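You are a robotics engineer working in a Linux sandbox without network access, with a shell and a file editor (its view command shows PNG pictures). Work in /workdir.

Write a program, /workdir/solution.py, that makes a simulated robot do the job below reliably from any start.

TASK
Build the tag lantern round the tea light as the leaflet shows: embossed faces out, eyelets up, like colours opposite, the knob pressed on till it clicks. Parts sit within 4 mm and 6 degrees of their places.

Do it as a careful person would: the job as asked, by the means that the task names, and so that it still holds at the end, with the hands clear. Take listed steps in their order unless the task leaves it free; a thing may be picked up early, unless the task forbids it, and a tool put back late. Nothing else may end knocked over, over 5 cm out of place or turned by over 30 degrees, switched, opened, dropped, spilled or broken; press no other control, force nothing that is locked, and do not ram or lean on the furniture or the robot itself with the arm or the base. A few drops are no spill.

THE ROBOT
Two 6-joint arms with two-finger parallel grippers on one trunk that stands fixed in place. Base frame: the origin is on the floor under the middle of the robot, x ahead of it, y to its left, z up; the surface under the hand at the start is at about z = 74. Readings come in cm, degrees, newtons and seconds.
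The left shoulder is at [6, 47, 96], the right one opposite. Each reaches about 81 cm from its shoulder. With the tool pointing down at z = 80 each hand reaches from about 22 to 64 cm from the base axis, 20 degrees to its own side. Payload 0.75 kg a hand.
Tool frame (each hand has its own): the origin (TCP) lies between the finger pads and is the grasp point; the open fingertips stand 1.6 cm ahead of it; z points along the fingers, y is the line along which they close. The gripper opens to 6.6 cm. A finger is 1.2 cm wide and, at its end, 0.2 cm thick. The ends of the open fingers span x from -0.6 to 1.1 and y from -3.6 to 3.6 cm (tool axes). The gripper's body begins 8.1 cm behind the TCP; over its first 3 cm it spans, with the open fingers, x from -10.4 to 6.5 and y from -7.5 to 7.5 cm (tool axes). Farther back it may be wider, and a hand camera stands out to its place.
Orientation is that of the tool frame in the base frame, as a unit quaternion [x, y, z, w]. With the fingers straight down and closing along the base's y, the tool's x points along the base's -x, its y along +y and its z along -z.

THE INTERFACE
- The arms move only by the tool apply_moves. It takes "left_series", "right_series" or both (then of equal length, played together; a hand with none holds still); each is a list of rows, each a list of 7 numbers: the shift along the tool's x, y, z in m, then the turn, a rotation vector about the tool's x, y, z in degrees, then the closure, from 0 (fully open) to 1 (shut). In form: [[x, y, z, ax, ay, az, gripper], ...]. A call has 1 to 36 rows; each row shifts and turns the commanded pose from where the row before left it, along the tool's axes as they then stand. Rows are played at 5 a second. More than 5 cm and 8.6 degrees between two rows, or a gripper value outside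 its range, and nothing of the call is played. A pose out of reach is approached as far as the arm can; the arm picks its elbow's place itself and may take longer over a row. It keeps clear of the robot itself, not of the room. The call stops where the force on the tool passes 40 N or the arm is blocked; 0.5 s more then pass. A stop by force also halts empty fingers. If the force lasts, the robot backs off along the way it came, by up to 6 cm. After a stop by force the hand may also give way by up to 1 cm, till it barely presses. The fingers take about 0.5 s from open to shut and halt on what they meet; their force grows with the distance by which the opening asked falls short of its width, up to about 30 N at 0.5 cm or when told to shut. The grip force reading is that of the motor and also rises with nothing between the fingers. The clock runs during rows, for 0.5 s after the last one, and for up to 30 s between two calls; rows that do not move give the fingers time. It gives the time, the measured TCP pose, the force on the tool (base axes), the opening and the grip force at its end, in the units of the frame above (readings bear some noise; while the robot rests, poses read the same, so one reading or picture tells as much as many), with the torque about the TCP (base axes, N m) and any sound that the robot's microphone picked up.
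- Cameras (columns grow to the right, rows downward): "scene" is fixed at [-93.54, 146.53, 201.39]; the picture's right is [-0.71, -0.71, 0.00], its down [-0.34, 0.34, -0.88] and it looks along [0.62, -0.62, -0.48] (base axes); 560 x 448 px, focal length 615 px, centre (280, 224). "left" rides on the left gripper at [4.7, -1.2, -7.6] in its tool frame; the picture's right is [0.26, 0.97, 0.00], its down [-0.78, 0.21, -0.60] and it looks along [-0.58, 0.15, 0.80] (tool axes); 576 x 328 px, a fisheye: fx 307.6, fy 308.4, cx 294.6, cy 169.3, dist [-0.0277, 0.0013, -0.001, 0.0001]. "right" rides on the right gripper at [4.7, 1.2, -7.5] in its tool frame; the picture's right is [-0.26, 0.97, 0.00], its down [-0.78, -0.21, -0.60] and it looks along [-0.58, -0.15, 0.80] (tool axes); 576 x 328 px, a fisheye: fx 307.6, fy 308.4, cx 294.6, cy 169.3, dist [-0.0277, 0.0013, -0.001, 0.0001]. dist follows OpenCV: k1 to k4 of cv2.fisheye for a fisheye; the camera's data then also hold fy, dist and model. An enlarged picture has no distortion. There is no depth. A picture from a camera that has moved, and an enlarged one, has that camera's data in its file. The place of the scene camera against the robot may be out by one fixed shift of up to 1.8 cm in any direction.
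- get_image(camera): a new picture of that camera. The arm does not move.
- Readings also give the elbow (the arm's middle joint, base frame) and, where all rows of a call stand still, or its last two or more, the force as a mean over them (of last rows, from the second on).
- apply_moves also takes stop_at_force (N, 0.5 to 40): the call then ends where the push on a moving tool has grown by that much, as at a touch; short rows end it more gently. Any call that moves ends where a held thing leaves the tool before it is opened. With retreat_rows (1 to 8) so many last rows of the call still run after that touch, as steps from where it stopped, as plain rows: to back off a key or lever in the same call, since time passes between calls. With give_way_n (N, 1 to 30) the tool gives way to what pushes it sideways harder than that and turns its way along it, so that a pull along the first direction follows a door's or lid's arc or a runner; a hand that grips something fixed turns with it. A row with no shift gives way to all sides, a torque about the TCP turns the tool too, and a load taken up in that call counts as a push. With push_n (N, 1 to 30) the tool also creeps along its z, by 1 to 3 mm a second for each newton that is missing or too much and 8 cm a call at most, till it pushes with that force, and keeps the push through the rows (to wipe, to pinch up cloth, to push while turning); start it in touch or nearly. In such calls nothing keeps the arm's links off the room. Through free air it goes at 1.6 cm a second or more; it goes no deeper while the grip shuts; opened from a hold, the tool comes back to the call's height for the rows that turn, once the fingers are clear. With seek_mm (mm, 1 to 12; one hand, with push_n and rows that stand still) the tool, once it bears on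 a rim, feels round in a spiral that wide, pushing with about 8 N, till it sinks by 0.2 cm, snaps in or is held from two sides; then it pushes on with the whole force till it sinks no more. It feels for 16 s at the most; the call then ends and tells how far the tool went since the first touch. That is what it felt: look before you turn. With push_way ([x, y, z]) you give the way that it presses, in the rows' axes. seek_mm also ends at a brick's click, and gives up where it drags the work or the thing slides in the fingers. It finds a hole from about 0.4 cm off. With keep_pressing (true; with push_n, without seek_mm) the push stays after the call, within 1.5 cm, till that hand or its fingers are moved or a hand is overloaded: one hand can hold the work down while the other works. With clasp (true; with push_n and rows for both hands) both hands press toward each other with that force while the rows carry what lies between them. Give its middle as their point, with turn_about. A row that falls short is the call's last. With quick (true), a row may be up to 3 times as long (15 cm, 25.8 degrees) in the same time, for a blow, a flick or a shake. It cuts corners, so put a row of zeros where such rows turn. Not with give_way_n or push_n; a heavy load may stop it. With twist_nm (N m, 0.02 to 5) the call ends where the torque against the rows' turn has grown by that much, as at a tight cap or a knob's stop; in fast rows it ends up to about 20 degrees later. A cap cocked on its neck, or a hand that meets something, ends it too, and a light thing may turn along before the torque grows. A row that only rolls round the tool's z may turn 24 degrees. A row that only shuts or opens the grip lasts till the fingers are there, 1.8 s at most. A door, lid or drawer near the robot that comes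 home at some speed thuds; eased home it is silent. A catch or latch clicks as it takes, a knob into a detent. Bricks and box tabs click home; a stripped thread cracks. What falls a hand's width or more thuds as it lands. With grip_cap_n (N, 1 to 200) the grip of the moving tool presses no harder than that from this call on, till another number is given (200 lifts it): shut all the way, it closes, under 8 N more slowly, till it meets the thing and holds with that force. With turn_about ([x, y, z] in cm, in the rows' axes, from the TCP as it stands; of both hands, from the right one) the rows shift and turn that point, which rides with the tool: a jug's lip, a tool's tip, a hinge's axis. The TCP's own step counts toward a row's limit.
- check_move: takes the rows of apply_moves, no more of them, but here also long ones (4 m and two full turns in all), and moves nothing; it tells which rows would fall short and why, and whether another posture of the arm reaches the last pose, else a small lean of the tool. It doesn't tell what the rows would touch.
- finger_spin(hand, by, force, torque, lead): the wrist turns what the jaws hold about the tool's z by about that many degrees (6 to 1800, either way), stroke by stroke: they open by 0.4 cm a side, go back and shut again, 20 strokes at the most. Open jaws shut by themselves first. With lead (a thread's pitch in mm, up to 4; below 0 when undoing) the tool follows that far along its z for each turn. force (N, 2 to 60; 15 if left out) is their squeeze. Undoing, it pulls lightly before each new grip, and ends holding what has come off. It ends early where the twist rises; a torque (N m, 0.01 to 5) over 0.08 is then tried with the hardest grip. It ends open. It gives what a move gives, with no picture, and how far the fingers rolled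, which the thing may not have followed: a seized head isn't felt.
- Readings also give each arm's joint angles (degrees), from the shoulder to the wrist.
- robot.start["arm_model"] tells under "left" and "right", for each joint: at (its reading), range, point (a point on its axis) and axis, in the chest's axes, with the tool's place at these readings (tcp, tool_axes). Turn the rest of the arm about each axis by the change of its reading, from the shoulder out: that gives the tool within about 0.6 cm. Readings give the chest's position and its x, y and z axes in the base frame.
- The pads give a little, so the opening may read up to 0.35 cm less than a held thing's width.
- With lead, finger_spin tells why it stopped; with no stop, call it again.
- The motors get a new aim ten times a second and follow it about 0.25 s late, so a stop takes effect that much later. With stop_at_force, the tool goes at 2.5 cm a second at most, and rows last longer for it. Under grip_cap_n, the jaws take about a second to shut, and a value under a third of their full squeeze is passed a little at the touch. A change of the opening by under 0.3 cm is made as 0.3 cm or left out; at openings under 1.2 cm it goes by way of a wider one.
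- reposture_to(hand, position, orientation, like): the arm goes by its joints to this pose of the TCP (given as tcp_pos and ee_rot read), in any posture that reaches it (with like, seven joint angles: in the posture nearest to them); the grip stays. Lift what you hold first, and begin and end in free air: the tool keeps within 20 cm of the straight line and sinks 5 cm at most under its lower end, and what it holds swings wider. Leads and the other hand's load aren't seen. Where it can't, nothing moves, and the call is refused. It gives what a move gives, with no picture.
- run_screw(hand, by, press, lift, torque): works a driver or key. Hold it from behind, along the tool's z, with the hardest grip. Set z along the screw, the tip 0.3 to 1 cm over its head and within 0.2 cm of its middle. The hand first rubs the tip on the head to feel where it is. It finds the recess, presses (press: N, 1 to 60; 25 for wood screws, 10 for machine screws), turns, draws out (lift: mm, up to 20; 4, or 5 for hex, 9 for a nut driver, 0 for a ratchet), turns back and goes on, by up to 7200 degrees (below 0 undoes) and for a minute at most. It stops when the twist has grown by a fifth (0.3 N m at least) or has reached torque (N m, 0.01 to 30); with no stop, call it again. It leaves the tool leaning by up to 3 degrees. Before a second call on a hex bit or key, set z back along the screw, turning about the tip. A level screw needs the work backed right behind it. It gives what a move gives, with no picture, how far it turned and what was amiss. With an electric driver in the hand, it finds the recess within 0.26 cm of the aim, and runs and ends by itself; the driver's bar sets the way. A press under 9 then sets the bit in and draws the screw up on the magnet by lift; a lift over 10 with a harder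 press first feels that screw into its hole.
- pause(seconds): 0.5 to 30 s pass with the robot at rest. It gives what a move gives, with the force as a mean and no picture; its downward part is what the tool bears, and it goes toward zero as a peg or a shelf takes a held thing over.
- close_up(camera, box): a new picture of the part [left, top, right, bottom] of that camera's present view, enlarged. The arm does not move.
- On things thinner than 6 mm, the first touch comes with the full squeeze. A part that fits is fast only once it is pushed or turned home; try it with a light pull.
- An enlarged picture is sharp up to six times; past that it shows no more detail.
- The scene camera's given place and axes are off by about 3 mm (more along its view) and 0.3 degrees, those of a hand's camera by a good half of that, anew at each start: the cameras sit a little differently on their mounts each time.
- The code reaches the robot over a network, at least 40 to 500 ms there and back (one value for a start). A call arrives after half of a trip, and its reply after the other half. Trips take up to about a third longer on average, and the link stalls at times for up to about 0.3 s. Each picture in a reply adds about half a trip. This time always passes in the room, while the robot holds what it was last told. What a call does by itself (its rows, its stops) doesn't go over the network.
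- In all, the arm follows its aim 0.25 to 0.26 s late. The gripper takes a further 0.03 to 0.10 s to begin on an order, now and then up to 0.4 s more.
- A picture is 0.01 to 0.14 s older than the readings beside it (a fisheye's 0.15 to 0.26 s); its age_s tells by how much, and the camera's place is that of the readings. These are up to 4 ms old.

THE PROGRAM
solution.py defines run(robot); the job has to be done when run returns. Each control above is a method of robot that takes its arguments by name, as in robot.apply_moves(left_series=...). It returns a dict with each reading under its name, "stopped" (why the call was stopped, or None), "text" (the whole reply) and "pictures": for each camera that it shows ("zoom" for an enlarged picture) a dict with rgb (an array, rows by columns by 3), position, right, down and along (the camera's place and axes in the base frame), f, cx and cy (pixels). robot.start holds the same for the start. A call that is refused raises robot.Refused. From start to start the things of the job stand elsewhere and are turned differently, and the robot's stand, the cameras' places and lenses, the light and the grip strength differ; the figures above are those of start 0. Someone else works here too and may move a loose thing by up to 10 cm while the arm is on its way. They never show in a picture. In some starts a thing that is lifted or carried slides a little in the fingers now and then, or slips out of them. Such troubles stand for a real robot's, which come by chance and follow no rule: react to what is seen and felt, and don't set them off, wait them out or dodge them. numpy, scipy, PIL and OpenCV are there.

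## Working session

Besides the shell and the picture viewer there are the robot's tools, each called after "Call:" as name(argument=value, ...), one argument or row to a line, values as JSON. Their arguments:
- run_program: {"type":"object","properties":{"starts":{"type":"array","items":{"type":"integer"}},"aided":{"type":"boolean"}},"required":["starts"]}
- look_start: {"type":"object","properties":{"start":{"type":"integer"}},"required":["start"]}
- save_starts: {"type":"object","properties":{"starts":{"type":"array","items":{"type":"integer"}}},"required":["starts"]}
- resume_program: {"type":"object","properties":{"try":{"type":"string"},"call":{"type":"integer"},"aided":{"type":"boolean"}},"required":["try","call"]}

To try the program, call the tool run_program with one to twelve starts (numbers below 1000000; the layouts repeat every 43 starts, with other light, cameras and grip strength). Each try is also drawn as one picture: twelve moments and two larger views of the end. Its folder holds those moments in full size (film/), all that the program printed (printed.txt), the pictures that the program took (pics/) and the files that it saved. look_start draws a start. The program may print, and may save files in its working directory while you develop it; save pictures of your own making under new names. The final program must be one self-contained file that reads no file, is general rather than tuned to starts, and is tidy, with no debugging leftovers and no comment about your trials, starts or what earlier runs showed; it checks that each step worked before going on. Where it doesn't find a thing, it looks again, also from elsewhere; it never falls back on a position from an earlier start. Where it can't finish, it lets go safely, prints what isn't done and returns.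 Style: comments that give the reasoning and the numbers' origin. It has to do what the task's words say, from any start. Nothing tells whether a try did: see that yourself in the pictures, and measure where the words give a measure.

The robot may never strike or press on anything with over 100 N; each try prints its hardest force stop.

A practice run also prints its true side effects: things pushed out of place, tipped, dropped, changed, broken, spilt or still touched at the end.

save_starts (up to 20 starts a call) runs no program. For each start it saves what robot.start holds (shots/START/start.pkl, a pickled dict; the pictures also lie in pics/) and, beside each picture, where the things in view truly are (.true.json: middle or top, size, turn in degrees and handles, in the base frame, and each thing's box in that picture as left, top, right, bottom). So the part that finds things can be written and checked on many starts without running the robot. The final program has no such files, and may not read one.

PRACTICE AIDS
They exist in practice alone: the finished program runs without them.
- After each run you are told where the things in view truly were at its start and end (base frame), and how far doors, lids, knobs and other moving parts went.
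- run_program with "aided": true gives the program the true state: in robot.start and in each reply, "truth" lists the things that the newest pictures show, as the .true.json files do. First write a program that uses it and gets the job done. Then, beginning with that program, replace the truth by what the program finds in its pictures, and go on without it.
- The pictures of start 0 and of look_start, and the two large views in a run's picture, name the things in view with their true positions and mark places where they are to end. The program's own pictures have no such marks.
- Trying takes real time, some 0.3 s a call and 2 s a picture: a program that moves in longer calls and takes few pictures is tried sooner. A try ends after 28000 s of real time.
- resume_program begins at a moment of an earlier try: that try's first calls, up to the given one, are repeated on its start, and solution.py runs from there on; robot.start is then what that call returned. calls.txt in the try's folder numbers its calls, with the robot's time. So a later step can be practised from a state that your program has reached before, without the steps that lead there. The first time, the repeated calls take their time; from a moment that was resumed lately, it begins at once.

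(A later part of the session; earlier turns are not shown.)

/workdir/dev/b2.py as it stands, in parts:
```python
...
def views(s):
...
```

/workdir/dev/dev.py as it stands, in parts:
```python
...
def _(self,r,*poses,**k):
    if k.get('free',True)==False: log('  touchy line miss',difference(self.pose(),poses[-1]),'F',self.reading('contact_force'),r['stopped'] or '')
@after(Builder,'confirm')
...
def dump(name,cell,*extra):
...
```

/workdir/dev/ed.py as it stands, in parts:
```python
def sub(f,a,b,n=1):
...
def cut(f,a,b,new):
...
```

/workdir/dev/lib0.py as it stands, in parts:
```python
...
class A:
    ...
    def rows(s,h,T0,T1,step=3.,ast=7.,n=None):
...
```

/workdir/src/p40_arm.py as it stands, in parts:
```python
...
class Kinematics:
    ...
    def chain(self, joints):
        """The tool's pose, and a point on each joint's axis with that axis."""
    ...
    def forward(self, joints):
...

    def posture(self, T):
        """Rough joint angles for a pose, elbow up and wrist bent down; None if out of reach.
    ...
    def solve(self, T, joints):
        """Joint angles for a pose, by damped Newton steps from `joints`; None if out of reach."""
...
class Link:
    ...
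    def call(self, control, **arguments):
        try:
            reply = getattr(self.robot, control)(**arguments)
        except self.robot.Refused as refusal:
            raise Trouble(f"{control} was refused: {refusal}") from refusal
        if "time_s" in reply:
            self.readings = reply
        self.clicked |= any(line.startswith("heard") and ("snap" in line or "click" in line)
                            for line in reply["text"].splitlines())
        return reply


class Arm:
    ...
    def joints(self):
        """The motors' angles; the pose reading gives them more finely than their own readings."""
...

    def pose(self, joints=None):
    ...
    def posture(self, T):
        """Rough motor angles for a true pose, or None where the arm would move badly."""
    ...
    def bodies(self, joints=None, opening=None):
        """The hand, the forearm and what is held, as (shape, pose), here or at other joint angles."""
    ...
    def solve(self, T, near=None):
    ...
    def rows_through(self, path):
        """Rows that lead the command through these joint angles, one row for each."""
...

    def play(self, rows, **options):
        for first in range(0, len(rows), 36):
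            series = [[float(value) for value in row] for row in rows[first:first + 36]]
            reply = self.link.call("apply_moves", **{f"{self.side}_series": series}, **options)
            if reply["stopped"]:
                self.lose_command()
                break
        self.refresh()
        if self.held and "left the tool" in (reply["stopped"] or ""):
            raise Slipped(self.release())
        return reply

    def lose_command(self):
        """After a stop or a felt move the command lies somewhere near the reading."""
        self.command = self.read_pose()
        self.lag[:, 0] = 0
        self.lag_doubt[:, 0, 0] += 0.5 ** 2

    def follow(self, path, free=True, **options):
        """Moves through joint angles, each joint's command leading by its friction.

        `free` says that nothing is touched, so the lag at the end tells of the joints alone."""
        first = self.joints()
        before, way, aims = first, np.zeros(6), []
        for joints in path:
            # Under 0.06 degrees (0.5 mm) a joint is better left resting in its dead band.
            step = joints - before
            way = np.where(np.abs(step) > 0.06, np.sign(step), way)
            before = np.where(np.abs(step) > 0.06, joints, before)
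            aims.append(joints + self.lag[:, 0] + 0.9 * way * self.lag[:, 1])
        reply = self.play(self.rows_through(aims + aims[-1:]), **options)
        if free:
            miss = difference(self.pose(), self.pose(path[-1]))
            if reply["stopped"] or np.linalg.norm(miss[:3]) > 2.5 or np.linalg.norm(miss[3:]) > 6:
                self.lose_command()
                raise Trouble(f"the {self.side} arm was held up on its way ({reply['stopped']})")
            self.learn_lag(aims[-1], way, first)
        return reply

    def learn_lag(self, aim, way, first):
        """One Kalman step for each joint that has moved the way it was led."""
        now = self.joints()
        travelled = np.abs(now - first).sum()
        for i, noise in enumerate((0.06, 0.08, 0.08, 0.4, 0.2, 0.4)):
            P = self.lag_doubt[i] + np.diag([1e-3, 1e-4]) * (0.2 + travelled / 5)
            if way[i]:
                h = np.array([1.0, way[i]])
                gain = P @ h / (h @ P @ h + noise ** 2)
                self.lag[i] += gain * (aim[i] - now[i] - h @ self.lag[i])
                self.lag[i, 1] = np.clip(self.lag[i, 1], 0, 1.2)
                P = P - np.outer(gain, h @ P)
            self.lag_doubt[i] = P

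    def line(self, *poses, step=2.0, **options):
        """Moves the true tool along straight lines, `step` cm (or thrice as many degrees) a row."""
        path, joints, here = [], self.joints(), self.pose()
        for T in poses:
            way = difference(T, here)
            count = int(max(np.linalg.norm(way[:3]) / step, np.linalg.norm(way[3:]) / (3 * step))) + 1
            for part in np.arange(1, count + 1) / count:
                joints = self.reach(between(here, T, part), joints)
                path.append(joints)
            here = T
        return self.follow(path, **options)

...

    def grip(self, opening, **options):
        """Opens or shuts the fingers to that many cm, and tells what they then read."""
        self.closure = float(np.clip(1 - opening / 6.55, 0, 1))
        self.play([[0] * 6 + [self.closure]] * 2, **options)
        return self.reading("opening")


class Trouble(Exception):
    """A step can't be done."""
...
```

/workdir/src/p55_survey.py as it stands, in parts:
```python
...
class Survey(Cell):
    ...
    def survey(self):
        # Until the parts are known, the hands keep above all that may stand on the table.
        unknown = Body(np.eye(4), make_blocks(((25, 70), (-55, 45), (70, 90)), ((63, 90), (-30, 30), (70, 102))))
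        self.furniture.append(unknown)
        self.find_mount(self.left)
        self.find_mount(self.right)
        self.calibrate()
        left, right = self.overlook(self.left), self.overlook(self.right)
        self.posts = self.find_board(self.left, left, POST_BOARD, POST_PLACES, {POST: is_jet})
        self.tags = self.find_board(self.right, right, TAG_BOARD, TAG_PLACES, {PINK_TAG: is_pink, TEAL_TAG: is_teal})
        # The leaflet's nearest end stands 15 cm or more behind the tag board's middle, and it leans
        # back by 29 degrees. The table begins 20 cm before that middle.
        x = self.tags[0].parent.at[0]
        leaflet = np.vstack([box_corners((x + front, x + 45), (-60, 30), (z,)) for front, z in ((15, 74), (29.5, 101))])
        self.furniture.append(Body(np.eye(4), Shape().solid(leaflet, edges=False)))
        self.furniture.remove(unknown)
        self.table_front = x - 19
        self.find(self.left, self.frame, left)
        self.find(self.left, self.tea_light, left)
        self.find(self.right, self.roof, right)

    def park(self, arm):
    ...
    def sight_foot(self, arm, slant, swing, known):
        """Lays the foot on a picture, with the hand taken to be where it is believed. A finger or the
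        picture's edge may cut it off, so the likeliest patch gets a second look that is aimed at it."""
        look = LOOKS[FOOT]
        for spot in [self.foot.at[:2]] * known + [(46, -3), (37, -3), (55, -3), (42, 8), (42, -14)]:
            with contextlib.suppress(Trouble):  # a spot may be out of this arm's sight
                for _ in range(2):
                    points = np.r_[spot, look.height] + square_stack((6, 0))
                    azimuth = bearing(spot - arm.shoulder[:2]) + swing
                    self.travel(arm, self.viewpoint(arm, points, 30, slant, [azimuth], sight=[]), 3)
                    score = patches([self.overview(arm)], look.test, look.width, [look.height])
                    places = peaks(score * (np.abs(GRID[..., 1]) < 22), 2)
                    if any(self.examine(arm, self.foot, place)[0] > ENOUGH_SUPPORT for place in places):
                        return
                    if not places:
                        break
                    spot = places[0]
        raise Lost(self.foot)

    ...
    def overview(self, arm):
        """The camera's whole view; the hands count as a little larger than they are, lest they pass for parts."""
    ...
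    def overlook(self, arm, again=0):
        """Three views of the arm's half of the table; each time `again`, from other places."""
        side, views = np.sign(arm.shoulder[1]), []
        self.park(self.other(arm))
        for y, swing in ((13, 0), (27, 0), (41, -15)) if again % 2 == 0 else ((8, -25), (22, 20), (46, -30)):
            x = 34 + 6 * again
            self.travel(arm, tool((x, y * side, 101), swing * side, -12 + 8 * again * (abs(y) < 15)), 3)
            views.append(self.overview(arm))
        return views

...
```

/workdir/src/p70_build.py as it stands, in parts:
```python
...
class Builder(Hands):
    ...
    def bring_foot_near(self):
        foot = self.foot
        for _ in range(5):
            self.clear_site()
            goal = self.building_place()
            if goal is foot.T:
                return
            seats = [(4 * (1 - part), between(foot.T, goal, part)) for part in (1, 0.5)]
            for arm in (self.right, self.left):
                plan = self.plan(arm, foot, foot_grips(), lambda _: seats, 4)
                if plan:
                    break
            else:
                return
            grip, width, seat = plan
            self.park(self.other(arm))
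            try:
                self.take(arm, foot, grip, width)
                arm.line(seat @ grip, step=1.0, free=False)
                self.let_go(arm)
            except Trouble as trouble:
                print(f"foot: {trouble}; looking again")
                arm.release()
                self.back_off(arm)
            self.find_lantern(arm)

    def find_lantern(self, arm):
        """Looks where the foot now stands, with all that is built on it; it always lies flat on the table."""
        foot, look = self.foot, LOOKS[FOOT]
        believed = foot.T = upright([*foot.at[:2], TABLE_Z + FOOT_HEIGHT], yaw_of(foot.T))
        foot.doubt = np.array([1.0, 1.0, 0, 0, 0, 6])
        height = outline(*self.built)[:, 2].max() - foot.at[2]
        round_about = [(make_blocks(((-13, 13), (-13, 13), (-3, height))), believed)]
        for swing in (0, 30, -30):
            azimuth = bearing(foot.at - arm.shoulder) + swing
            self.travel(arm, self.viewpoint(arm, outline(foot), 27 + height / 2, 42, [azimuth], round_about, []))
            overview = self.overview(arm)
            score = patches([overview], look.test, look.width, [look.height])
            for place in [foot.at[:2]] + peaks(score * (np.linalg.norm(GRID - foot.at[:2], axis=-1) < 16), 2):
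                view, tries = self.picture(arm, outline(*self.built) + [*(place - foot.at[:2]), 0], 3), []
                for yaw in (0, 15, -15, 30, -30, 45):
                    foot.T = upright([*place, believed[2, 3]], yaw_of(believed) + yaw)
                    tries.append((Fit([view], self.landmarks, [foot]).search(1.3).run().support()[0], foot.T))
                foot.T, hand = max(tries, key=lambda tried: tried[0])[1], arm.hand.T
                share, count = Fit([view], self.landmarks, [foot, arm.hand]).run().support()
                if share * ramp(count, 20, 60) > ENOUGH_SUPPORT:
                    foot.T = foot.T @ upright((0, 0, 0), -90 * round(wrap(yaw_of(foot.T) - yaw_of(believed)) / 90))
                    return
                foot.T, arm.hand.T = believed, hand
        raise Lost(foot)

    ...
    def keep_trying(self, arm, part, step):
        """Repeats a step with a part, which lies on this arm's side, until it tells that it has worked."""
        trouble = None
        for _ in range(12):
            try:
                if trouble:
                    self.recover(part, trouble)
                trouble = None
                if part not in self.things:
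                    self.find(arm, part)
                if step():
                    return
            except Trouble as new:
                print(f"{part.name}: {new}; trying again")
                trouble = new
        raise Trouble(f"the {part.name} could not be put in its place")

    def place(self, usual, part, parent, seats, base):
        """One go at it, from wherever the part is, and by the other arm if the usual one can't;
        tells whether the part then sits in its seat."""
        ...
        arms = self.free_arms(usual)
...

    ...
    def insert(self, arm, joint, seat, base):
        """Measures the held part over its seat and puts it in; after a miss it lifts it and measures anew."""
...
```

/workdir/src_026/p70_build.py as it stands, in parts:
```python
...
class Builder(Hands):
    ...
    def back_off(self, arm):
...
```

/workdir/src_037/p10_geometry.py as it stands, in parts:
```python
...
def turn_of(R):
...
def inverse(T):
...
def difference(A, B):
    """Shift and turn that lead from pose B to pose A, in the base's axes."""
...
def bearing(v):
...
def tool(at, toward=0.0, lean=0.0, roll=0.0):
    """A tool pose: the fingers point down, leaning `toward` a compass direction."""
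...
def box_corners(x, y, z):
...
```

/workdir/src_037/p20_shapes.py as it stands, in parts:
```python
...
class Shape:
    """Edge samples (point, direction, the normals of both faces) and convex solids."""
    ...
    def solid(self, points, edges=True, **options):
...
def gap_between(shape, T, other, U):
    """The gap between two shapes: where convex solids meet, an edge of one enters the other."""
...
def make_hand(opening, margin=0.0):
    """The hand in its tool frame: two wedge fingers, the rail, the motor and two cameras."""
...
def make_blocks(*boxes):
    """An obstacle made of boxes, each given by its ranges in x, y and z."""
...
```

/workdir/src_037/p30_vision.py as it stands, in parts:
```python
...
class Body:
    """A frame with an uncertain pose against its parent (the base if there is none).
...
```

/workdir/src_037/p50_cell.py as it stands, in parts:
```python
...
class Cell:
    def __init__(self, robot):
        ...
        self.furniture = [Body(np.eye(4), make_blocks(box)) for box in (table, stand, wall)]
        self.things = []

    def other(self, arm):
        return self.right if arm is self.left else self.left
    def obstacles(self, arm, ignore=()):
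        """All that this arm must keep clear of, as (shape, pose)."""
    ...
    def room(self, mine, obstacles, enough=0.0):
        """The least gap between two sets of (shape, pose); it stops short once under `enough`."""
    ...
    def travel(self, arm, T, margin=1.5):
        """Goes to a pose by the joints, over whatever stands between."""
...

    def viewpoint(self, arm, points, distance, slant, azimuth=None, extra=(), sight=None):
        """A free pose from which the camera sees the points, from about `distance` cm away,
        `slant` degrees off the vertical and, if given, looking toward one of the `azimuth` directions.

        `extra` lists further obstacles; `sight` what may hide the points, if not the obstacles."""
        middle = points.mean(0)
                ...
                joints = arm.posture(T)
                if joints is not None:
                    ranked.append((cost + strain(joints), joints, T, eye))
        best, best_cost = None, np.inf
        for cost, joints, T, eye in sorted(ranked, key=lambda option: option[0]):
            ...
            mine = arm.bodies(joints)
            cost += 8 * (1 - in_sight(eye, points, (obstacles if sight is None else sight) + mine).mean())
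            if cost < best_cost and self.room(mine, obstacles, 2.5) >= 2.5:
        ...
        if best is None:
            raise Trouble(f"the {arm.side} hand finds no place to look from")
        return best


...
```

View /tmp/m.png

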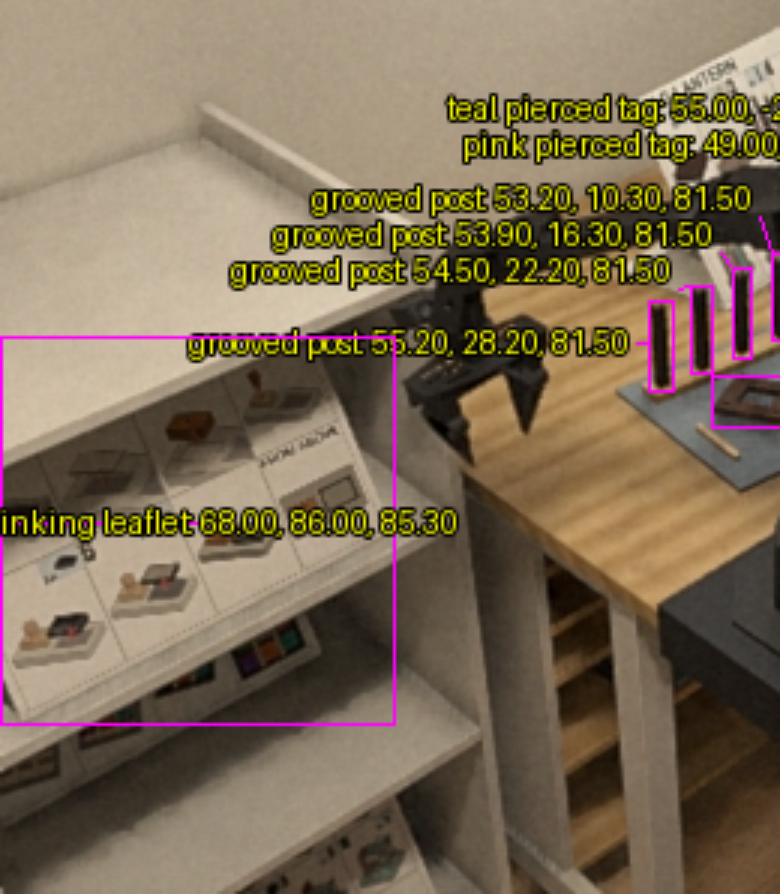

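```bash
cd /workdir; cat > solution.py <<'E'
import sys; sys.path.insert(0,'/workdir/dev')
from dev import *
def run(robot):
    c=Builder(robot); rng=np.random.default_rng(); out=[]
    c.furniture.append(Body(np.eye(4), make_blocks(((25, 70), (-55, 45), (70, 90)))))
    for k in range(12):
        arm=(c.left,c.right)[k%2]; other=c.other(arm)
        c.park(c.left); c.park(c.right)
        while True:
            T=tool([rng.uniform(30,40),rng.uniform(-10,0),rng.uniform(96,100)],rng.uniform(-180,180),rng.uniform(0,30))
            if arm.posture(T) is None: continue
            try: c.travel(arm,T); break
            except Trouble: pass
        obs=arm.bodies(); n=0
        for _ in range(20000):
            radial=bearing(T[:3,3]-other.shoulder)
            U=tool(T[:3,3]+rng.uniform([-22,-25,-8],[20,25,15]),radial+rng.uniform(-75,75),rng.uniform(0,60),rng.choice([0,-45,45,-90,90]))
            q=other.posture(U)
            if q is None or U[2,3]<92: continue
            q=other.solve(U,q)
            if q is None: continue
            g=c.room(other.bodies(q),obs,-9)
            if not 0.5<g<5.9: continue
            q0=other.joints(); path=[q0+(q-q0)*f for f in np.linspace(0,1,13)[1:]]
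            if min(c.room(other.bodies(j),obs,-9) for j in path[:-1])<g: continue
            cmd=other.command; rows=[]
            for j in path:
                N=other.kinematics.forward(j); s=inverse(cmd)@N; cmd=N
                rows.append([float(x) for x in (*(s[:3,3]/100),*turn_of(s),0)])
            try: r=robot.check_move(**{other.side+'_series':rows})['text']
            except Exception as e: r='EXC '+str(e)
            out.append((arm.side,arm.joints(),q,g,r)); n+=1
            if n>=25: break
    pickle.dump((out,c.left.kinematics,c.right.kinematics),open('exp.pkl','wb'))
E
```

```text
(no output)
```

Call:
run_program(
  starts=[114,140,101],
)

```text
start 114: the program ran to its end; ended at 191 s after 336 calls; force stops 0; side effects: none; picture: runs/040_start114/film.png
truly, at the start (base frame, cm): lantern foot middle [48.1, 2.8, 75.1], turned 140.0 degrees; battery tea light middle [44.3, 21.6, 76.6], turned -73.0 degrees; grooved post middle [53.5, 35.5, 81.5], turned -90.0 degrees; grooved post middle [53.5, 29.5, 81.5], turned -90.0 degrees; grooved post middle [53.5, 23.5, 81.5], turned -90.0 degrees; grooved post middle [53.5, 17.5, 81.5], turned -90.0 degrees; pink pierced tag middle [46.2, -20.8, 80.2], turned -79.0 degrees; teal pierced tag middle [48.2, -31.6, 80.2], turned -79.0 degrees; pink pierced tag middle [54.1, -30.5, 80.2], turned -79.0 degrees; teal pierced tag middle [52.1, -19.6, 80.2], turned -79.0 degrees; lantern top frame middle [42.6, 32.1, 76.1], turned 59.0 degrees; copper roof middle [35.7, -14.6, 77.4], turned 137.0 degrees; roof knob middle [49.9, -38.5, 75.9], turned -44.0 degrees; lantern post board middle [45.0, 26.5, 75.1], turned -90.0 degrees; lantern tag board middle [43.2, -26.9, 75.5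], turned -79.0 degrees
truly, at the end (base frame, cm): lantern foot middle [48.1, 2.8, 75.1], turned 140.0 degrees; battery tea light middle [44.3, 21.6, 76.6], turned -73.0 degrees; grooved post middle [53.5, 35.5, 81.5], turned -90.0 degrees; grooved post middle [53.5, 29.5, 81.5], turned -90.0 degrees; grooved post middle [53.5, 23.5, 81.5], turned -90.0 degrees; grooved post middle [53.5, 17.5, 81.5], turned -90.0 degrees; pink pierced tag middle [46.2, -20.8, 80.2], turned -79.0 degrees; teal pierced tag middle [48.2, -31.6, 80.2], turned -79.0 degrees; pink pierced tag middle [54.1, -30.5, 80.2], turned -79.0 degrees; teal pierced tag middle [52.1, -19.6, 80.2], turned -79.0 degrees; lantern top frame middle [42.6, 32.1, 76.1], turned 59.0 degrees; copper roof middle [35.7, -14.6, 77.4], turned 137.0 degrees; roof knob middle [49.9, -38.5, 75.9], turned -44.0 degrees; lantern tag board middle [43.2, -26.9, 75.5], turned -79.0 degrees; lantern post board middle [45.0, 26.5, 75.1], turned -90.0 degrees

start 140: the program ran to its end; ended at 217 s after 336 calls; force stops 0; side effects: none; picture: runs/040_start140/film.png
truly, at the start (base frame, cm): lantern foot middle [51.2, -3.2, 75.1], turned -156.0 degrees; battery tea light middle [48.5, 17.7, 76.6], turned -167.0 degrees; grooved post middle [55.3, 29.7, 81.5], turned -94.0 degrees; grooved post middle [54.8, 23.8, 81.5], turned -94.0 degrees; grooved post middle [54.3, 17.8, 81.5], turned -94.0 degrees; grooved post middle [53.9, 11.8, 81.5], turned -94.0 degrees; pink pierced tag middle [48.4, -27.8, 80.2], turned -88.0 degrees; teal pierced tag middle [48.8, -38.8, 80.2], turned -88.0 degrees; pink pierced tag middle [54.8, -38.6, 80.2], turned -88.0 degrees; teal pierced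 tag middle [54.4, -27.6, 80.2], turned -88.0 degrees; lantern top frame middle [45.9, 32.0, 75.8], turned -20.0 degrees; copper roof middle [35.4, -19.6, 77.2], turned 76.0 degrees; roof knob middle [44.7, -42.3, 75.9], turned 135.0 degrees; lantern tag board middle [44.6, -33.5, 75.5], turned -88.0 degrees; inking leaflet middle [68.1, 86.0, 85.3], turned -90.0 degrees
truly, at the end (base frame, cm): lantern foot middle [51.2, -3.2, 75.1], turned -156.0 degrees; battery tea light middle [48.5, 17.7, 76.6], turned -167.0 degrees; grooved post middle [55.3, 29.7, 81.5], turned -94.0 degrees; grooved post middle [54.8, 23.8, 81.5], turned -94.0 degrees; grooved post middle [54.3, 17.8, 81.5], turned -94.0 degrees; grooved post middle [53.9, 11.8, 81.5], turned -94.0 degrees; pink pierced tag middle [48.4, -27.8, 80.2], turned -88.0 degrees; teal pierced tag middle [48.8, -38.8, 80.2], turned -88.0 degrees; pink pierced tag middle [54.8, -38.6, 80.2], turned -88.0 degrees; teal pierced tag middle [54.4, -27.6, 80.2], turned -88.0 degrees; lantern top frame middle [45.9, 32.0, 75.8], turned -20.0 degrees; copper roof middle [35.4, -19.6, 77.2], turned 76.0 degrees; roof knob middle [44.7, -42.3, 75.9], turned 135.0 degrees; lantern tag board middle [44.6, -33.5, 75.5], turned -88.0 degrees; lantern post board middle [46.1, 21.4, 75.1], turned -94.0 degrees

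start 101: the program ran to its end; ended at 263 s after 336 calls; force stops 0; side effects: none; picture: runs/040_start101/film.png
truly, at the start (base frame, cm): lantern foot middle [42.8, -1.9, 75.1], turned 110.0 degrees; battery tea light middle [47.7, 21.7, 76.6], turned 59.0 degrees; grooved post middle [55.4, 34.9, 81.5], turned -90.0 degrees; grooved post middle [55.4, 28.9, 81.5], turned -90.0 degrees; grooved post middle [55.4, 22.9, 81.5], turned -90.0 degrees; grooved post middle [55.4, 16.9, 81.5], turned -90.0 degrees; pink pierced tag middle [49.2, -22.9, 80.2], turned -90.0 degrees; teal pierced tag middle [49.2, -33.9, 80.2], turned -90.0 degrees; pink pierced tag middle [55.2, -33.9, 80.2], turned -90.0 degrees; teal pierced tag middle [55.2, -22.9, 80.2], turned -90.0 degrees; lantern top frame middle [46.9, 34.0, 76.0], turned 142.0 degrees; copper roof middle [30.8, -25.9, 77.1], turned -52.0 degrees; roof knob middle [46.2, -35.1, 75.9], turned -63.0 degrees; lantern tag board middle [45.2, -28.5, 75.5], turned -90.0 degrees; lantern post board middle [46.9, 25.9, 75.1], turned -90.0 degrees
truly, at the end (base frame, cm): lantern foot middle [42.8, -1.9, 75.1], turned 110.0 degrees; battery tea light middle [47.7, 21.7, 76.6], turned 59.0 degrees; grooved post middle [55.4, 34.9, 81.5], turned -90.0 degrees; grooved post middle [55.4, 28.9, 81.5], turned -90.0 degrees; grooved post middle [55.4, 22.9, 81.5], turned -90.0 degrees; grooved post middle [55.4, 16.9, 81.5], turned -90.0 degrees; pink pierced tag middle [49.2, -22.9, 80.2], turned -90.0 degrees; teal pierced tag middle [49.2, -33.9, 80.2], turned -90.0 degrees; pink pierced tag middle [55.2, -33.9, 80.2], turned -90.0 degrees; teal pierced tag middle [55.2, -22.9, 80.2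], turned -90.0 degrees; lantern top frame middle [46.9, 34.0, 76.0], turned 142.0 degrees; copper roof middle [30.8, -25.9, 77.1], turned -52.0 degrees; roof knob middle [46.2, -35.1, 75.9], turned -63.0 degrees; lantern post board middle [46.9, 25.9, 75.1], turned -90.0 degrees; lantern tag board middle [45.2, -28.5, 75.5], turned -90.0 degrees
```

```bash
cd /workdir/dev; cat > /tmp/t.py <<'E'
import sys; sys.path.insert(0,'/workdir/dev')
from load import *
import glob,re,collections
D=[]
for f in glob.glob('/workdir/runs/040_*/exp.pkl'):
    out,KL,KR=pickle.load(open(f,'rb')); D+=[(*o,KL,KR) for o in out]
print(collections.Counter(re.sub(r'[\d.]+','#',d[4])[:170] for d in D).most_common(6))
def bodies(K,q):
    T,P,A=K.chain(q); return [(make_hand(6.6),T),(FOREARM,pose(P[2],np.c_[np.cross(A[2],A[3]),A[2],A[3]]))]
R=[]
for side,qa,qb,g,r,KL,KR in D:
    a,b=(bodies(KL,qa),bodies(KR,qb)) if side=='left' else (bodies(KR,qa),bodies(KL,qb))
    G=[gap_between(*x,*y) for x in a for y in b]
    R.append((g,'other arm' in r,*G))
R=np.array(R)
for lo in np.arange(0.5,6,.5): s=(R[:,0]>=lo)&(R[:,0]<lo+.5); print(lo,s.sum(),int(R[s,1].sum()))
print(R[(R[:,1]>0)][np.argsort(-R[R[:,1]>0,0])][:30].round(1))
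for qr in ([87.2,24,79,-27.8,88.1,63.9],[85.4,21.4,71.5,-27.4,97.5,57.9],[84.3,16.9,80.4,-27.2,91.2,58.5]):
    a,b=bodies(KL,np.array([70.5,48.7,58.2,-20.4,66.9,86.7])),bodies(KR,np.array(qr)); print([round(gap_between(*x,*y),1) for x in a for y in b])
E
python /tmp/t.py; rm -f log.txt moves.txt; grep offsets ../runs/039_start114/log.txt | cut -c1-140
```

```text
[('every row is in reach', 899), ('right hand would fall short: row # (row #: the arm would meet the other arm; short by # cm and # degrees; no clear posture reaches the last pose from here; it does with t', 1)]
0.5 87 1
1.0 100 0
1.5 105 0
2.0 94 0
2.5 75 0
3.0 162 0
3.5 90 0
4.0 54 0
4.5 51 0
5.0 51 0
5.5 31 0
[[ 0.5  1.   0.5  9.4 18.6 29.4]]
[np.float64(2.2), np.float64(9.9), np.float64(5.7), np.float64(14.5)]
[np.float64(1.7), np.float64(13.0), np.float64(9.0), np.float64(15.6)]
[np.float64(1.2), np.float64(11.5), np.float64(10.6), np.float64(18.2)]
  22   25s offsets [-0.71  0.06  0.47 -1.44  2.88  0.09] [ 1.86  0.22 -0.27 -1.73 -2.15 -0.55] misfit 0.7 foot at [47.73  3.75 75.1 ] yaw 51
```

```bash
cd /workdir/dev; python - <<'E'
from ed import *
sub('p40_arm.py','''        if "time_s" in reply:
            self.readings = reply
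''','''        if "time_s" in reply:
            self.readings = reply
        if "out of reach" in reply["text"]:  # such a call isn't stopped, but it ends somewhere else
            reply["stopped"] = reply["stopped"] or "it would have met the other arm or a joint's limit"
''')
cut('p40_arm.py','''        reply = self.play(self.rows_through(aims + aims[-1:]), **options)''','''    def learn_lag''','''        stopped = self.play(self.rows_through(aims + aims[-1:]))["stopped"]
        miss = difference(self.pose(), self.pose(path[-1]))
        if stopped or (free and (np.linalg.norm(miss[:3]) > 2.5 or np.linalg.norm(miss[3:]) > 6)):
            route = np.array([first, *path])
            back = route[np.linalg.norm(route - self.joints(), axis=1).argmin()::-1]
            self.play(self.rows_through(back + self.lag[:, 0]))
            self.lose_command()
            raise Trouble(f"the {self.side} arm was held up on its way ({stopped or 'something is in it'})")
        if free:
            self.learn_lag(aims[-1], way, first)

''')
sub('p40_arm.py','''    def follow(self, path, free=True, **options):
        """Moves through joint angles, each joint's command leading by its friction.

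''','''    def follow(self, path, free=True):
        """Moves through joint angles, each joint's command leading by its friction. An arm that is
        held up goes back the way it came.

''')
sub('p40_arm.py','def line(self, *poses, step=2.0, **options):','def line(self, *poses, step=2.0, free=True):')
sub('p40_arm.py','        return self.follow(path, **options)','        self.follow(path, free)')
sub('p40_arm.py','def play(self, rows, **options):','def play(self, rows):')
sub('p40_arm.py','''series}, **options)''','''series})''')
sub('p40_arm.py','def grip(self, opening, **options):','def grip(self, opening):')
sub('p40_arm.py','''* 2, **options)''','''* 2)''')
sub('p40_arm.py','''After a stop or a felt move the command''','''After a stop the command''')
sub('p50_cell.py','''        self.things = []
''','''        self.things = []
        self.last_look, self.stale = None, []  # where a hand last looked from, and where that came to nothing
''')
sub('p50_cell.py','''    def viewpoint(self, arm, points, distance, slant, azimuth=None, extra=(), sight=None):
        """A free pose from which the camera sees the points, from about `distance` cm away,
        `slant` degrees off the vertical and, if given, looking toward one of the `azimuth` directions.

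        `extra` lists further obstacles; `sight` what may hide the points, if not the obstacles."""''','''    def viewpoint(self, arm, points, distance, slant, azimuth=None, extra=(), sight=()):
        """A free pose from which the camera sees the points, from about `distance` cm away,
        `slant` degrees off the vertical and, if given, looking toward one of the `azimuth` directions.

        `extra` lists further obstacles, and `sight` what may hide the points."""''')
sub('p50_cell.py','''                if joints is not None:
                    ranked.append(''','''                if joints is not None:
                    cost += 3 * any(np.linalg.norm(T[:3, 3] - at) < 6 for at in self.stale)
                    ranked.append(''')
sub('p50_cell.py','''(obstacles if sight is None else sight) + mine''','''[*sight, *mine]''')
sub('p50_cell.py','''finds no place to look from")
''','''finds no place to look from")
        self.last_look = best[:3, 3]
''')
sub('p55_survey.py',', sight=[]), 3)',')'+', 3)',0)
sub('p70_build.py',', round_about, []))',', round_about))')
cut('p55_survey.py','''        # Until the parts are known''','''        self.furniture.append(unknown)''','''        # Until the parts are known, the hands keep above all that may stand on the table, and off the shelf at its left.
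        unknown = Body(np.eye(4), make_blocks(((25, 70), (-55, 45), (70, 90)), ((63, 90), (-30, 30), (70, 102)),
                                              ((51, 100), (51, 110), (60, 112))))
''')
cut('p55_survey.py','''        # The leaflet's nearest end''','''        self.furniture.remove(unknown)''','''        # From the tag board's middle, the table begins 20 cm nearer. The leaflet begins 15 cm or more farther
        # and leans back by 29 degrees; the shelf begins 11 cm farther and 89 cm to the left.
        x, y, _ = self.tags[0].parent.at
        leaflet = np.vstack([box_corners((x + front, x + 45), (-60, 30), (z,)) for front, z in ((15, 74), (29.5, 101))])
        shelf = make_blocks(((x + 10.5, 100), (y + 88, 110), (60, 112)))
        self.furniture += [Body(np.eye(4), Shape().solid(leaflet, edges=False)), Body(np.eye(4), shelf)]
''')
sub('p55_survey.py','''            x = 34 + 6 * again
            self.travel(arm, tool((x, y * side, 101), swing * side, -12 + 8 * again * (abs(y) < 15)), 3)
            views.append(self.overview(arm))
''','''            with contextlib.suppress(Trouble):  # the other views may do
                self.travel(arm, tool((34 + 6 * again, y * side, 101), swing * side, -12 + 8 * again * (y < 15)), 3)
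                views.append(self.overview(arm))
''')
sub('p70_build.py','''        trouble = None
        for _ in range(12):''','''        trouble, self.stale = None, []
        for _ in range(12):''')
sub('p70_build.py','''        self.back_off(arm)
        if arm.held is not part:''','''        self.stale.append(self.last_look)
        self.park(self.other(arm))
        self.back_off(arm)
        if arm.held is not part:''')
E
grep -n "\.line(\|\.follow(" ../src/*.py | grep -v "^.*:\s*\(arm\|self\)\.\(line\|follow\)" | head; sed -i "s/if k.get('free',True)==False: log('  touchy line miss',difference(self.pose(),poses\[-1\]),'F',self.reading('contact_force'),r\['stopped'\] or '')/if k.get('free',True)==False: log('  touchy line miss',difference(self.pose(),poses[-1]),'F',self.reading('contact_force'))/" dev.py; grep -n "touchy" dev.py
python -c "import dev" && rm -f log.txt moves.txt; ls ../runs/039_*/sp_*.pkl | wc -l; cat load.py; for d in ../runs/039_start*; do grep -A12 "FORCE" $d/log.txt | grep "measure" | sed 's/.*grooves//; s/own.side.*sup/ /; s/pads.*tops//' | head -8; done
```

```text
../src/p50_cell.py:97:            return arm.follow(pace([first, last]))
../src/p50_cell.py:114:                        return arm.follow(pace(route[::-1] if attempt % 2 else route))
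88:    if k.get('free',True)==False: log('  touchy line miss',difference(self.pose(),poses[-1]),'F',self.reading('contact_force'))
64
import glob,pickle,sys,time
for _f in sorted(glob.glob('/workdir/src/p*.py')): exec(compile(open(_f).read(),_f,'exec'))
np.set_printoptions(precision=2,suppress=True,linewidth=170)
def overlay(view,bodies,gamma=.7,hand=False):
    im=(np.clip(view.rgb[:,:,::-1]/255,0,1)**gamma*255).astype('u1').copy()
    for b in bodies:
        e=Edges(view,b,bodies,[],most=600)
        if not e.count: continue
        m,w=nearest_edge(e,3)
        for u,mm,ww in zip(e.pixels,m,w):
            col=(0,255,0) if abs(mm)<1.6 and ww>.25 else (0,0,255)
            cv2.circle(im,(int((u[0]-.5)*16),int((u[1]-.5)*16)),13,col,-1,cv2.LINE_AA,4)
    if hand:
        for b in view.blockers:
            for c in (b.shape.corners[:32],b.shape.corners[32:64]) if len(b.shape.corners)>100 and b.name in('left','right') else ():
                P=apply(b.world,c); H=ConvexHull(c)
                S=np.vstack([P[s[i]]+np.linspace(0,1,30)[:,None]*(P[s[(i+1)%3]]-P[s[i]]) for s in H.simplices for i in range(3)])
                S=S[(S-view.camera.at)@view.camera.world[:3,2]>.3]
                for u in view.project(S):
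                    if abs(u).max()<2000: cv2.circle(im,(int(u[0]),int(u[1])),1,(255,255,0),-1)
    return im
def sheet(ims,cols=3,sc=1.,out='/tmp/a.png',names=None):
    ims=[cv2.resize(i,None,fx=sc,fy=sc,interpolation=cv2.INTER_AREA if sc<1 else cv2.INTER_CUBIC) if sc!=1 else i for i in ims]
    h=max(i.shape[0] for i in ims); w=max(i.shape[1] for i in ims); rows=(len(ims)+cols-1)//cols
    M=np.zeros((rows*h,cols*w,3),np.uint8)
    for k,i in enumerate(ims):
        r,c=divmod(k,cols); M[r*h:r*h+i.shape[0],c*w:c*w+i.shape[1]]=i
        cv2.putText(M,str(names[k] if names else k),(c*w+3,r*h+13),0,0.45,(0,255,255),1)
    cv2.imwrite(out,M)
def campose(p): return pose(p['position'],np.array([p['right'],p['down'],p['along']]).T)
 [[-0.05, 3.17], [0.19, -3.77]]   [0.92, 0.86, 0.87, 0.92, 0.94, 0.9]  [[0.26, -0.12], [-0.04, 0.56]]
 [[0.04, 3.11], [0.04, -3.17]]   [0.85, 0.8, 0.94, 0.91, 0.96, 0.9]  [[-0.02, 0.01], [-0.02, -0.01]]
 [[0.07, -3.19], [0.09, 3.17]]   [0.93, 0.89, 0.75, 0.91, 0.95, 0.8]  [[-0.05, 0.05], [-0.02, 0.12]]
 [[0.02, -3.17], [-0.01, 3.21]]   [0.88, 0.92, 0.01, 0.94, 0.96, 0.92]  [[-0.15, -0.09], [-0.19, -0.01]]
 [[-0.02, -3.15], [-0.06, 3.11]]   [0.93, 0.95, 0.85, 0.94, 0.84, 0.8]  [[-0.03, 0.1], [0.01, 0.08]]
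 [[0.05, -3.39], [0.03, 3.04]]   [0.88, 0.9, 0.91, 0.87, 0.92, 0.85]  [[0.01, -0.06], [-0.13, -0.05]]
 [[-0.01, 3.16], [0.06, -3.18]]   [0.74, 0.76, 0.88, 0.85, 0.91, 0.78]  [[0.08, -0.17], [0.04, -0.25]]
 [[-0.02, 3.11], [-0.02, -3.14]]   [0.58, 0.82, 0.89, 0.85, 0.94, 0.76]  [[-0.03, -0.1], [0.02, -0.13]]
 [[-0.06, -3.19], [-0.03, 3.16]]   [0.93, 0.95, 0.9, 0.86, 0.88, 0.83]  [[0.12, -0.25], [0.06, -0.19]]
 [[0.3, -3.23], [0.27, 3.02]]   [0.92, 0.92, 0.87, 0.89, 0.92, 0.89]  [[0.0, 0.03], [0.06, -0.01]]
 [[-0.03, 3.14], [0.02, -3.23]]   [0.85, 0.9, 0.91, 0.87, 0.92, 0.94]  [[0.03, -0.01], [-0.04, -0.04]]
 [[-0.02, 3.52], [0.01, -2.97]]   [0.85, 0.89, 0.87, 0.85, 0.93, 0.82]  [[-0.04, -0.1], [-0.24, -0.1]]
 [[0.04, 3.12], [0.0, -3.1]]   [0.8, 0.8, 0.83, 0.92, 0.96, 0.74]  [[-0.22, 0.05], [-0.17, -0.04]]
 [[-0.42, 2.9], [-0.42, -3.33]]   [0.84, 0.81, 0.89, 0.85, 0.85, 0.82]  [[0.01, 0.02], [0.02, -0.05]]
 [[0.05, -3.2], [-0.44, 3.5]]   [0.69, 0.67, 0.28, 0.84, 0.75, 0.54]  [[0.21, -0.36], [0.01, 0.08]]
 [[-0.11, -3.53], [-0.07, 2.77]]   [0.72, 0.9, 0.9, 0.87, 0.87, 0.93]  [[0.02, -0.0], [0.02, 0.0]]
 [[-0.04, 3.16], [0.17, -3.75]]   [0.87, 0.93, 0.88, 0.95, 0.95, 0.93]  [[0.15, -0.07], [-0.03, 0.59]]
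 [[0.07, 3.09], [0.09, -3.18]]   [0.87, 0.89, 0.93, 0.95, 0.85, 0.95]  [[0.1, 0.05], [0.11, 0.02]]
 [[0.05, -3.13], [0.04, 3.14]]   [0.95, 0.81, 0.88, 0.93, 0.92, 0.88]  [[0.0, 0.02], [0.02, -0.0]]
 [[0.17, -3.0], [0.16, 3.26]]   [0.94, 0.93, 0.95, 0.86, 0.89, 0.92]  [[0.04, 0.03], [0.04, -0.01]]
 [[0.04, -3.18], [0.01, 3.14]]   [0.94, 0.91, 0.87, 0.95, 0.89, 0.82]  [[0.06, 0.17], [0.03, 0.15]]
 [[-0.08, -3.27], [-0.08, 3.01]]   [0.92, 0.93, 0.88, 0.88, 0.94, 0.86]  [[-0.02, 0.03], [-0.0, 0.0]]
 [[0.06, 3.11], [0.05, -3.15]]   [0.71, 0.85, 0.86, 0.86, 0.86, 0.84]  [[-0.05, -0.21], [-0.01, -0.19]]
 [[-0.15, 3.16], [-0.14, -3.12]]   [0.57, 0.82, 0.88, 0.87, 0.97, 0.94]  [[-0.02, -0.2], [0.01, -0.2]]
 [[-0.01, 3.16], [0.04, -3.19]]   [0.94, 0.95, 0.88, 0.93, 0.89, 0.88]  [[0.06, -0.03], [0.12, -0.0]]
 [[-0.2, 2.95], [-0.22, -3.32]]   [0.95, 0.88, 0.91, 0.93, 0.88, 0.93]  [[0.06, 0.02], [0.03, 0.0]]
 [[0.04, -3.19], [-0.02, 3.29]]   [0.9, 0.77, 0.94, 0.91, 0.89, 0.74]  [[-0.2, -0.04], [0.0, -0.03]]
 [[0.12, -2.9], [0.09, 3.38]]   [0.88, 0.91, 0.0, 0.9, 0.91, 0.94]  [[0.02, -0.02], [-0.0, -0.02]]
 [[0.03, -3.14], [0.01, 3.16]]   [0.92, 0.88, 0.88, 0.87, 0.85, 0.76]  [[-0.09, -0.01], [-0.1, -0.01]]
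 [[0.06, -3.33], [0.05, 3.15]]   [0.93, 0.88, 0.88, 0.87, 0.92, 0.84]  [[-0.08, 0.01], [-0.08, 0.2]]
 [[-0.05, 3.28], [-0.04, -3.22]]   [0.59, 0.88, 0.87, 0.86, 0.92, 0.84]  [[-0.04, -0.22], [-0.03, -0.0]]
 [[-0.23, 3.21], [-0.25, -3.06]]   [0.71, 0.86, 0.89, 0.87, 0.98, 0.93]  [[-0.02, 0.05], [-0.03, 0.03]]
 [[-0.09, 3.25], [-0.06, -3.17]]   [0.91, 0.96, 0.52, 0.96, 0.86, 0.87]  [[0.27, -0.0], [0.27, 0.14]]
 [[0.04, 3.24], [0.14, -3.04]]   [0.93, 0.89, 0.93, 0.95, 0.87, 0.92]  [[0.01, 0.06], [0.03, 0.04]]
 [[0.07, -3.15], [0.03, 3.1]]   [0.9, 0.95, 0.66, 0.9, 0.97, 0.84]  [[-0.01, 0.03], [0.01, -0.03]]
 [[0.06, -3.17], [0.06, 3.27]]   [0.88, 0.97, 0.19, 0.94, 0.97, 0.94]  [[-0.09, -0.17], [-0.11, -0.02]]
 [[0.07, -3.01], [0.17, 3.69]]   [0.7, 0.79, 0.88, 0.88, 0.88, 0.74]  [[0.28, -0.25], [-0.16, -0.01]]
 [[-0.06, -3.12], [-0.11, 3.17]]   [0.93, 0.92, 0.88, 0.88, 0.95, 0.85]  [[0.0, 0.0], [0.01, 0.03]]
 [[-0.01, 3.18], [0.07, -3.1]]   [0.71, 0.82, 0.92, 0.9, 0.93, 0.81]  [[-0.04, -0.0], [-0.02, 0.02]]
 [[0.02, 3.01], [0.12, -3.26]]   [0.65, 0.82, 0.93, 0.85, 0.98, 0.96]  [[-0.04, -0.04], [-0.01, -0.02]]
 [[-0.08, 3.09], [-0.05, -3.16]]   [0.92, 0.94, 0.83, 0.92, 0.92, 0.86]  [[0.06, -0.03], [-0.0, 0.0]]
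 [[0.01, 3.15], [0.01, -3.27]]   [0.89, 0.96, 0.94, 0.93, 0.94, 0.91]  [[-0.12, 0.16], [0.01, 0.17]]
 [[0.07, -3.1], [0.04, 3.17]]   [0.91, 0.91, 0.92, 0.9, 0.94, 0.85]  [[0.01, 0.04], [-0.02, -0.03]]
 [[0.1, -3.15], [0.12, 3.17]]   [0.91, 0.6, 0.92, 0.86, 0.91, 0.92]  [[-0.03, 0.03], [-0.01, -0.03]]
 [[-0.01, -3.18], [0.02, 3.1]]   [0.92, 0.91, 0.92, 0.91, 0.8, 0.83]  [[-0.01, 0.01], [0.0, -0.01]]
 [[-0.02, -3.16], [-0.01, 3.16]]   [0.93, 0.92, 0.9, 0.86, 0.92, 0.88]  [[-0.03, -0.0], [-0.06, 0.02]]
 [[-0.03, 3.14], [-0.04, -3.17]]   [0.6, 0.85, 0.83, 0.85, 0.89, 0.93]  [[-0.01, -0.0], [0.02, 0.01]]
 [[-0.01, 3.16], [-0.03, -3.13]]   [0.65, 0.85, 0.88, 0.82, 0.94, 0.92]  [[-0.03, 0.03], [-0.03, 0.02]]
 [[-0.06, 3.08], [-0.07, -3.12]]   [0.92, 0.96, 0.9, 0.94, 0.66, 0.84]  [[0.04, -0.05], [-0.07, -0.04]]
 [[-0.04, 2.95], [-0.04, -3.27]]   [0.81, 0.85, 0.89, 0.95, 0.9, 0.73]  [[0.05, -0.01], [-0.04, -0.05]]
 [[0.13, -3.77], [0.04, 3.13]]   [0.92, 0.85, 0.95, 0.95, 0.95, 0.92]  [[-0.59, -0.04], [0.06, 0.07]]
 [[0.11, -3.32], [0.15, 3.0]]   [0.91, 0.91, 0.67, 0.87, 0.97, 0.9]  [[-0.0, -0.04], [0.02, 0.01]]
 [[0.07, 3.25], [0.07, -3.19]]   [0.83, 0.76, 0.88, 0.92, 0.92, 0.89]  [[0.04, -0.15], [0.06, -0.0]]
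 [[0.14, 3.31], [0.14, -2.99]]   [0.9, 0.84, 0.9, 0.87, 0.93, 0.81]  [[-0.04, 0.01], [-0.04, 0.01]]
 [[0.05, -3.22], [-0.02, 3.07]]   [0.87, 0.8, 0.92, 0.89, 0.86, 0.77]  [[-0.05, 0.0], [-0.1, -0.0]]
 [[0.07, -3.17], [0.07, 3.13]]   [0.91, 0.88, 0.88, 0.85, 0.89, 0.84]  [[-0.02, -0.02], [-0.01, -0.03]]
 [[-0.09, 3.14], [-0.03, -3.2]]   [0.91, 0.91, 0.89, 0.95, 0.85, 0.78]  [[0.25, -0.05], [0.24, -0.01]]
 [[0.13, 2.92], [0.12, -3.3]]   [0.93, 0.88, 0.91, 0.95, 0.85, 0.87]  [[0.02, 0.08], [0.03, -0.0]]
 [[0.01, -3.13], [-0.01, 3.15]]   [0.9, 0.95, 0.97, 0.9, 0.97, 0.81]  [[0.02, -0.01], [0.02, -0.03]]
 [[0.05, -3.01], [0.05, 3.27]]   [0.89, 0.95, 0.83, 0.86, 0.95, 0.93]  [[0.03, 0.0], [0.03, -0.02]]
 [[0.17, -3.52], [-0.08, 2.99]]   [0.65, 0.64, 0.72, 0.81, 0.9, 0.64]  [[0.22, -0.01], [-0.02, -0.18]]
 [[0.1, -3.12], [0.16, 3.17]]   [0.92, 0.93, 0.89, 0.87, 0.93, 0.87]  [[-0.01, 0.03], [0.0, 0.02]]
 [[-0.01, 3.03], [0.06, -3.3]]   [0.6, 0.79, 0.81, 0.78, 0.88, 0.82]  [[0.07, -0.1], [0.03, -0.15]]
 [[-0.17, 3.25], [-0.14, -3.07]]   [0.76, 0.83, 0.84, 0.85, 0.93, 0.94]  [[-0.02, -0.01], [-0.04, -0.07]]
```

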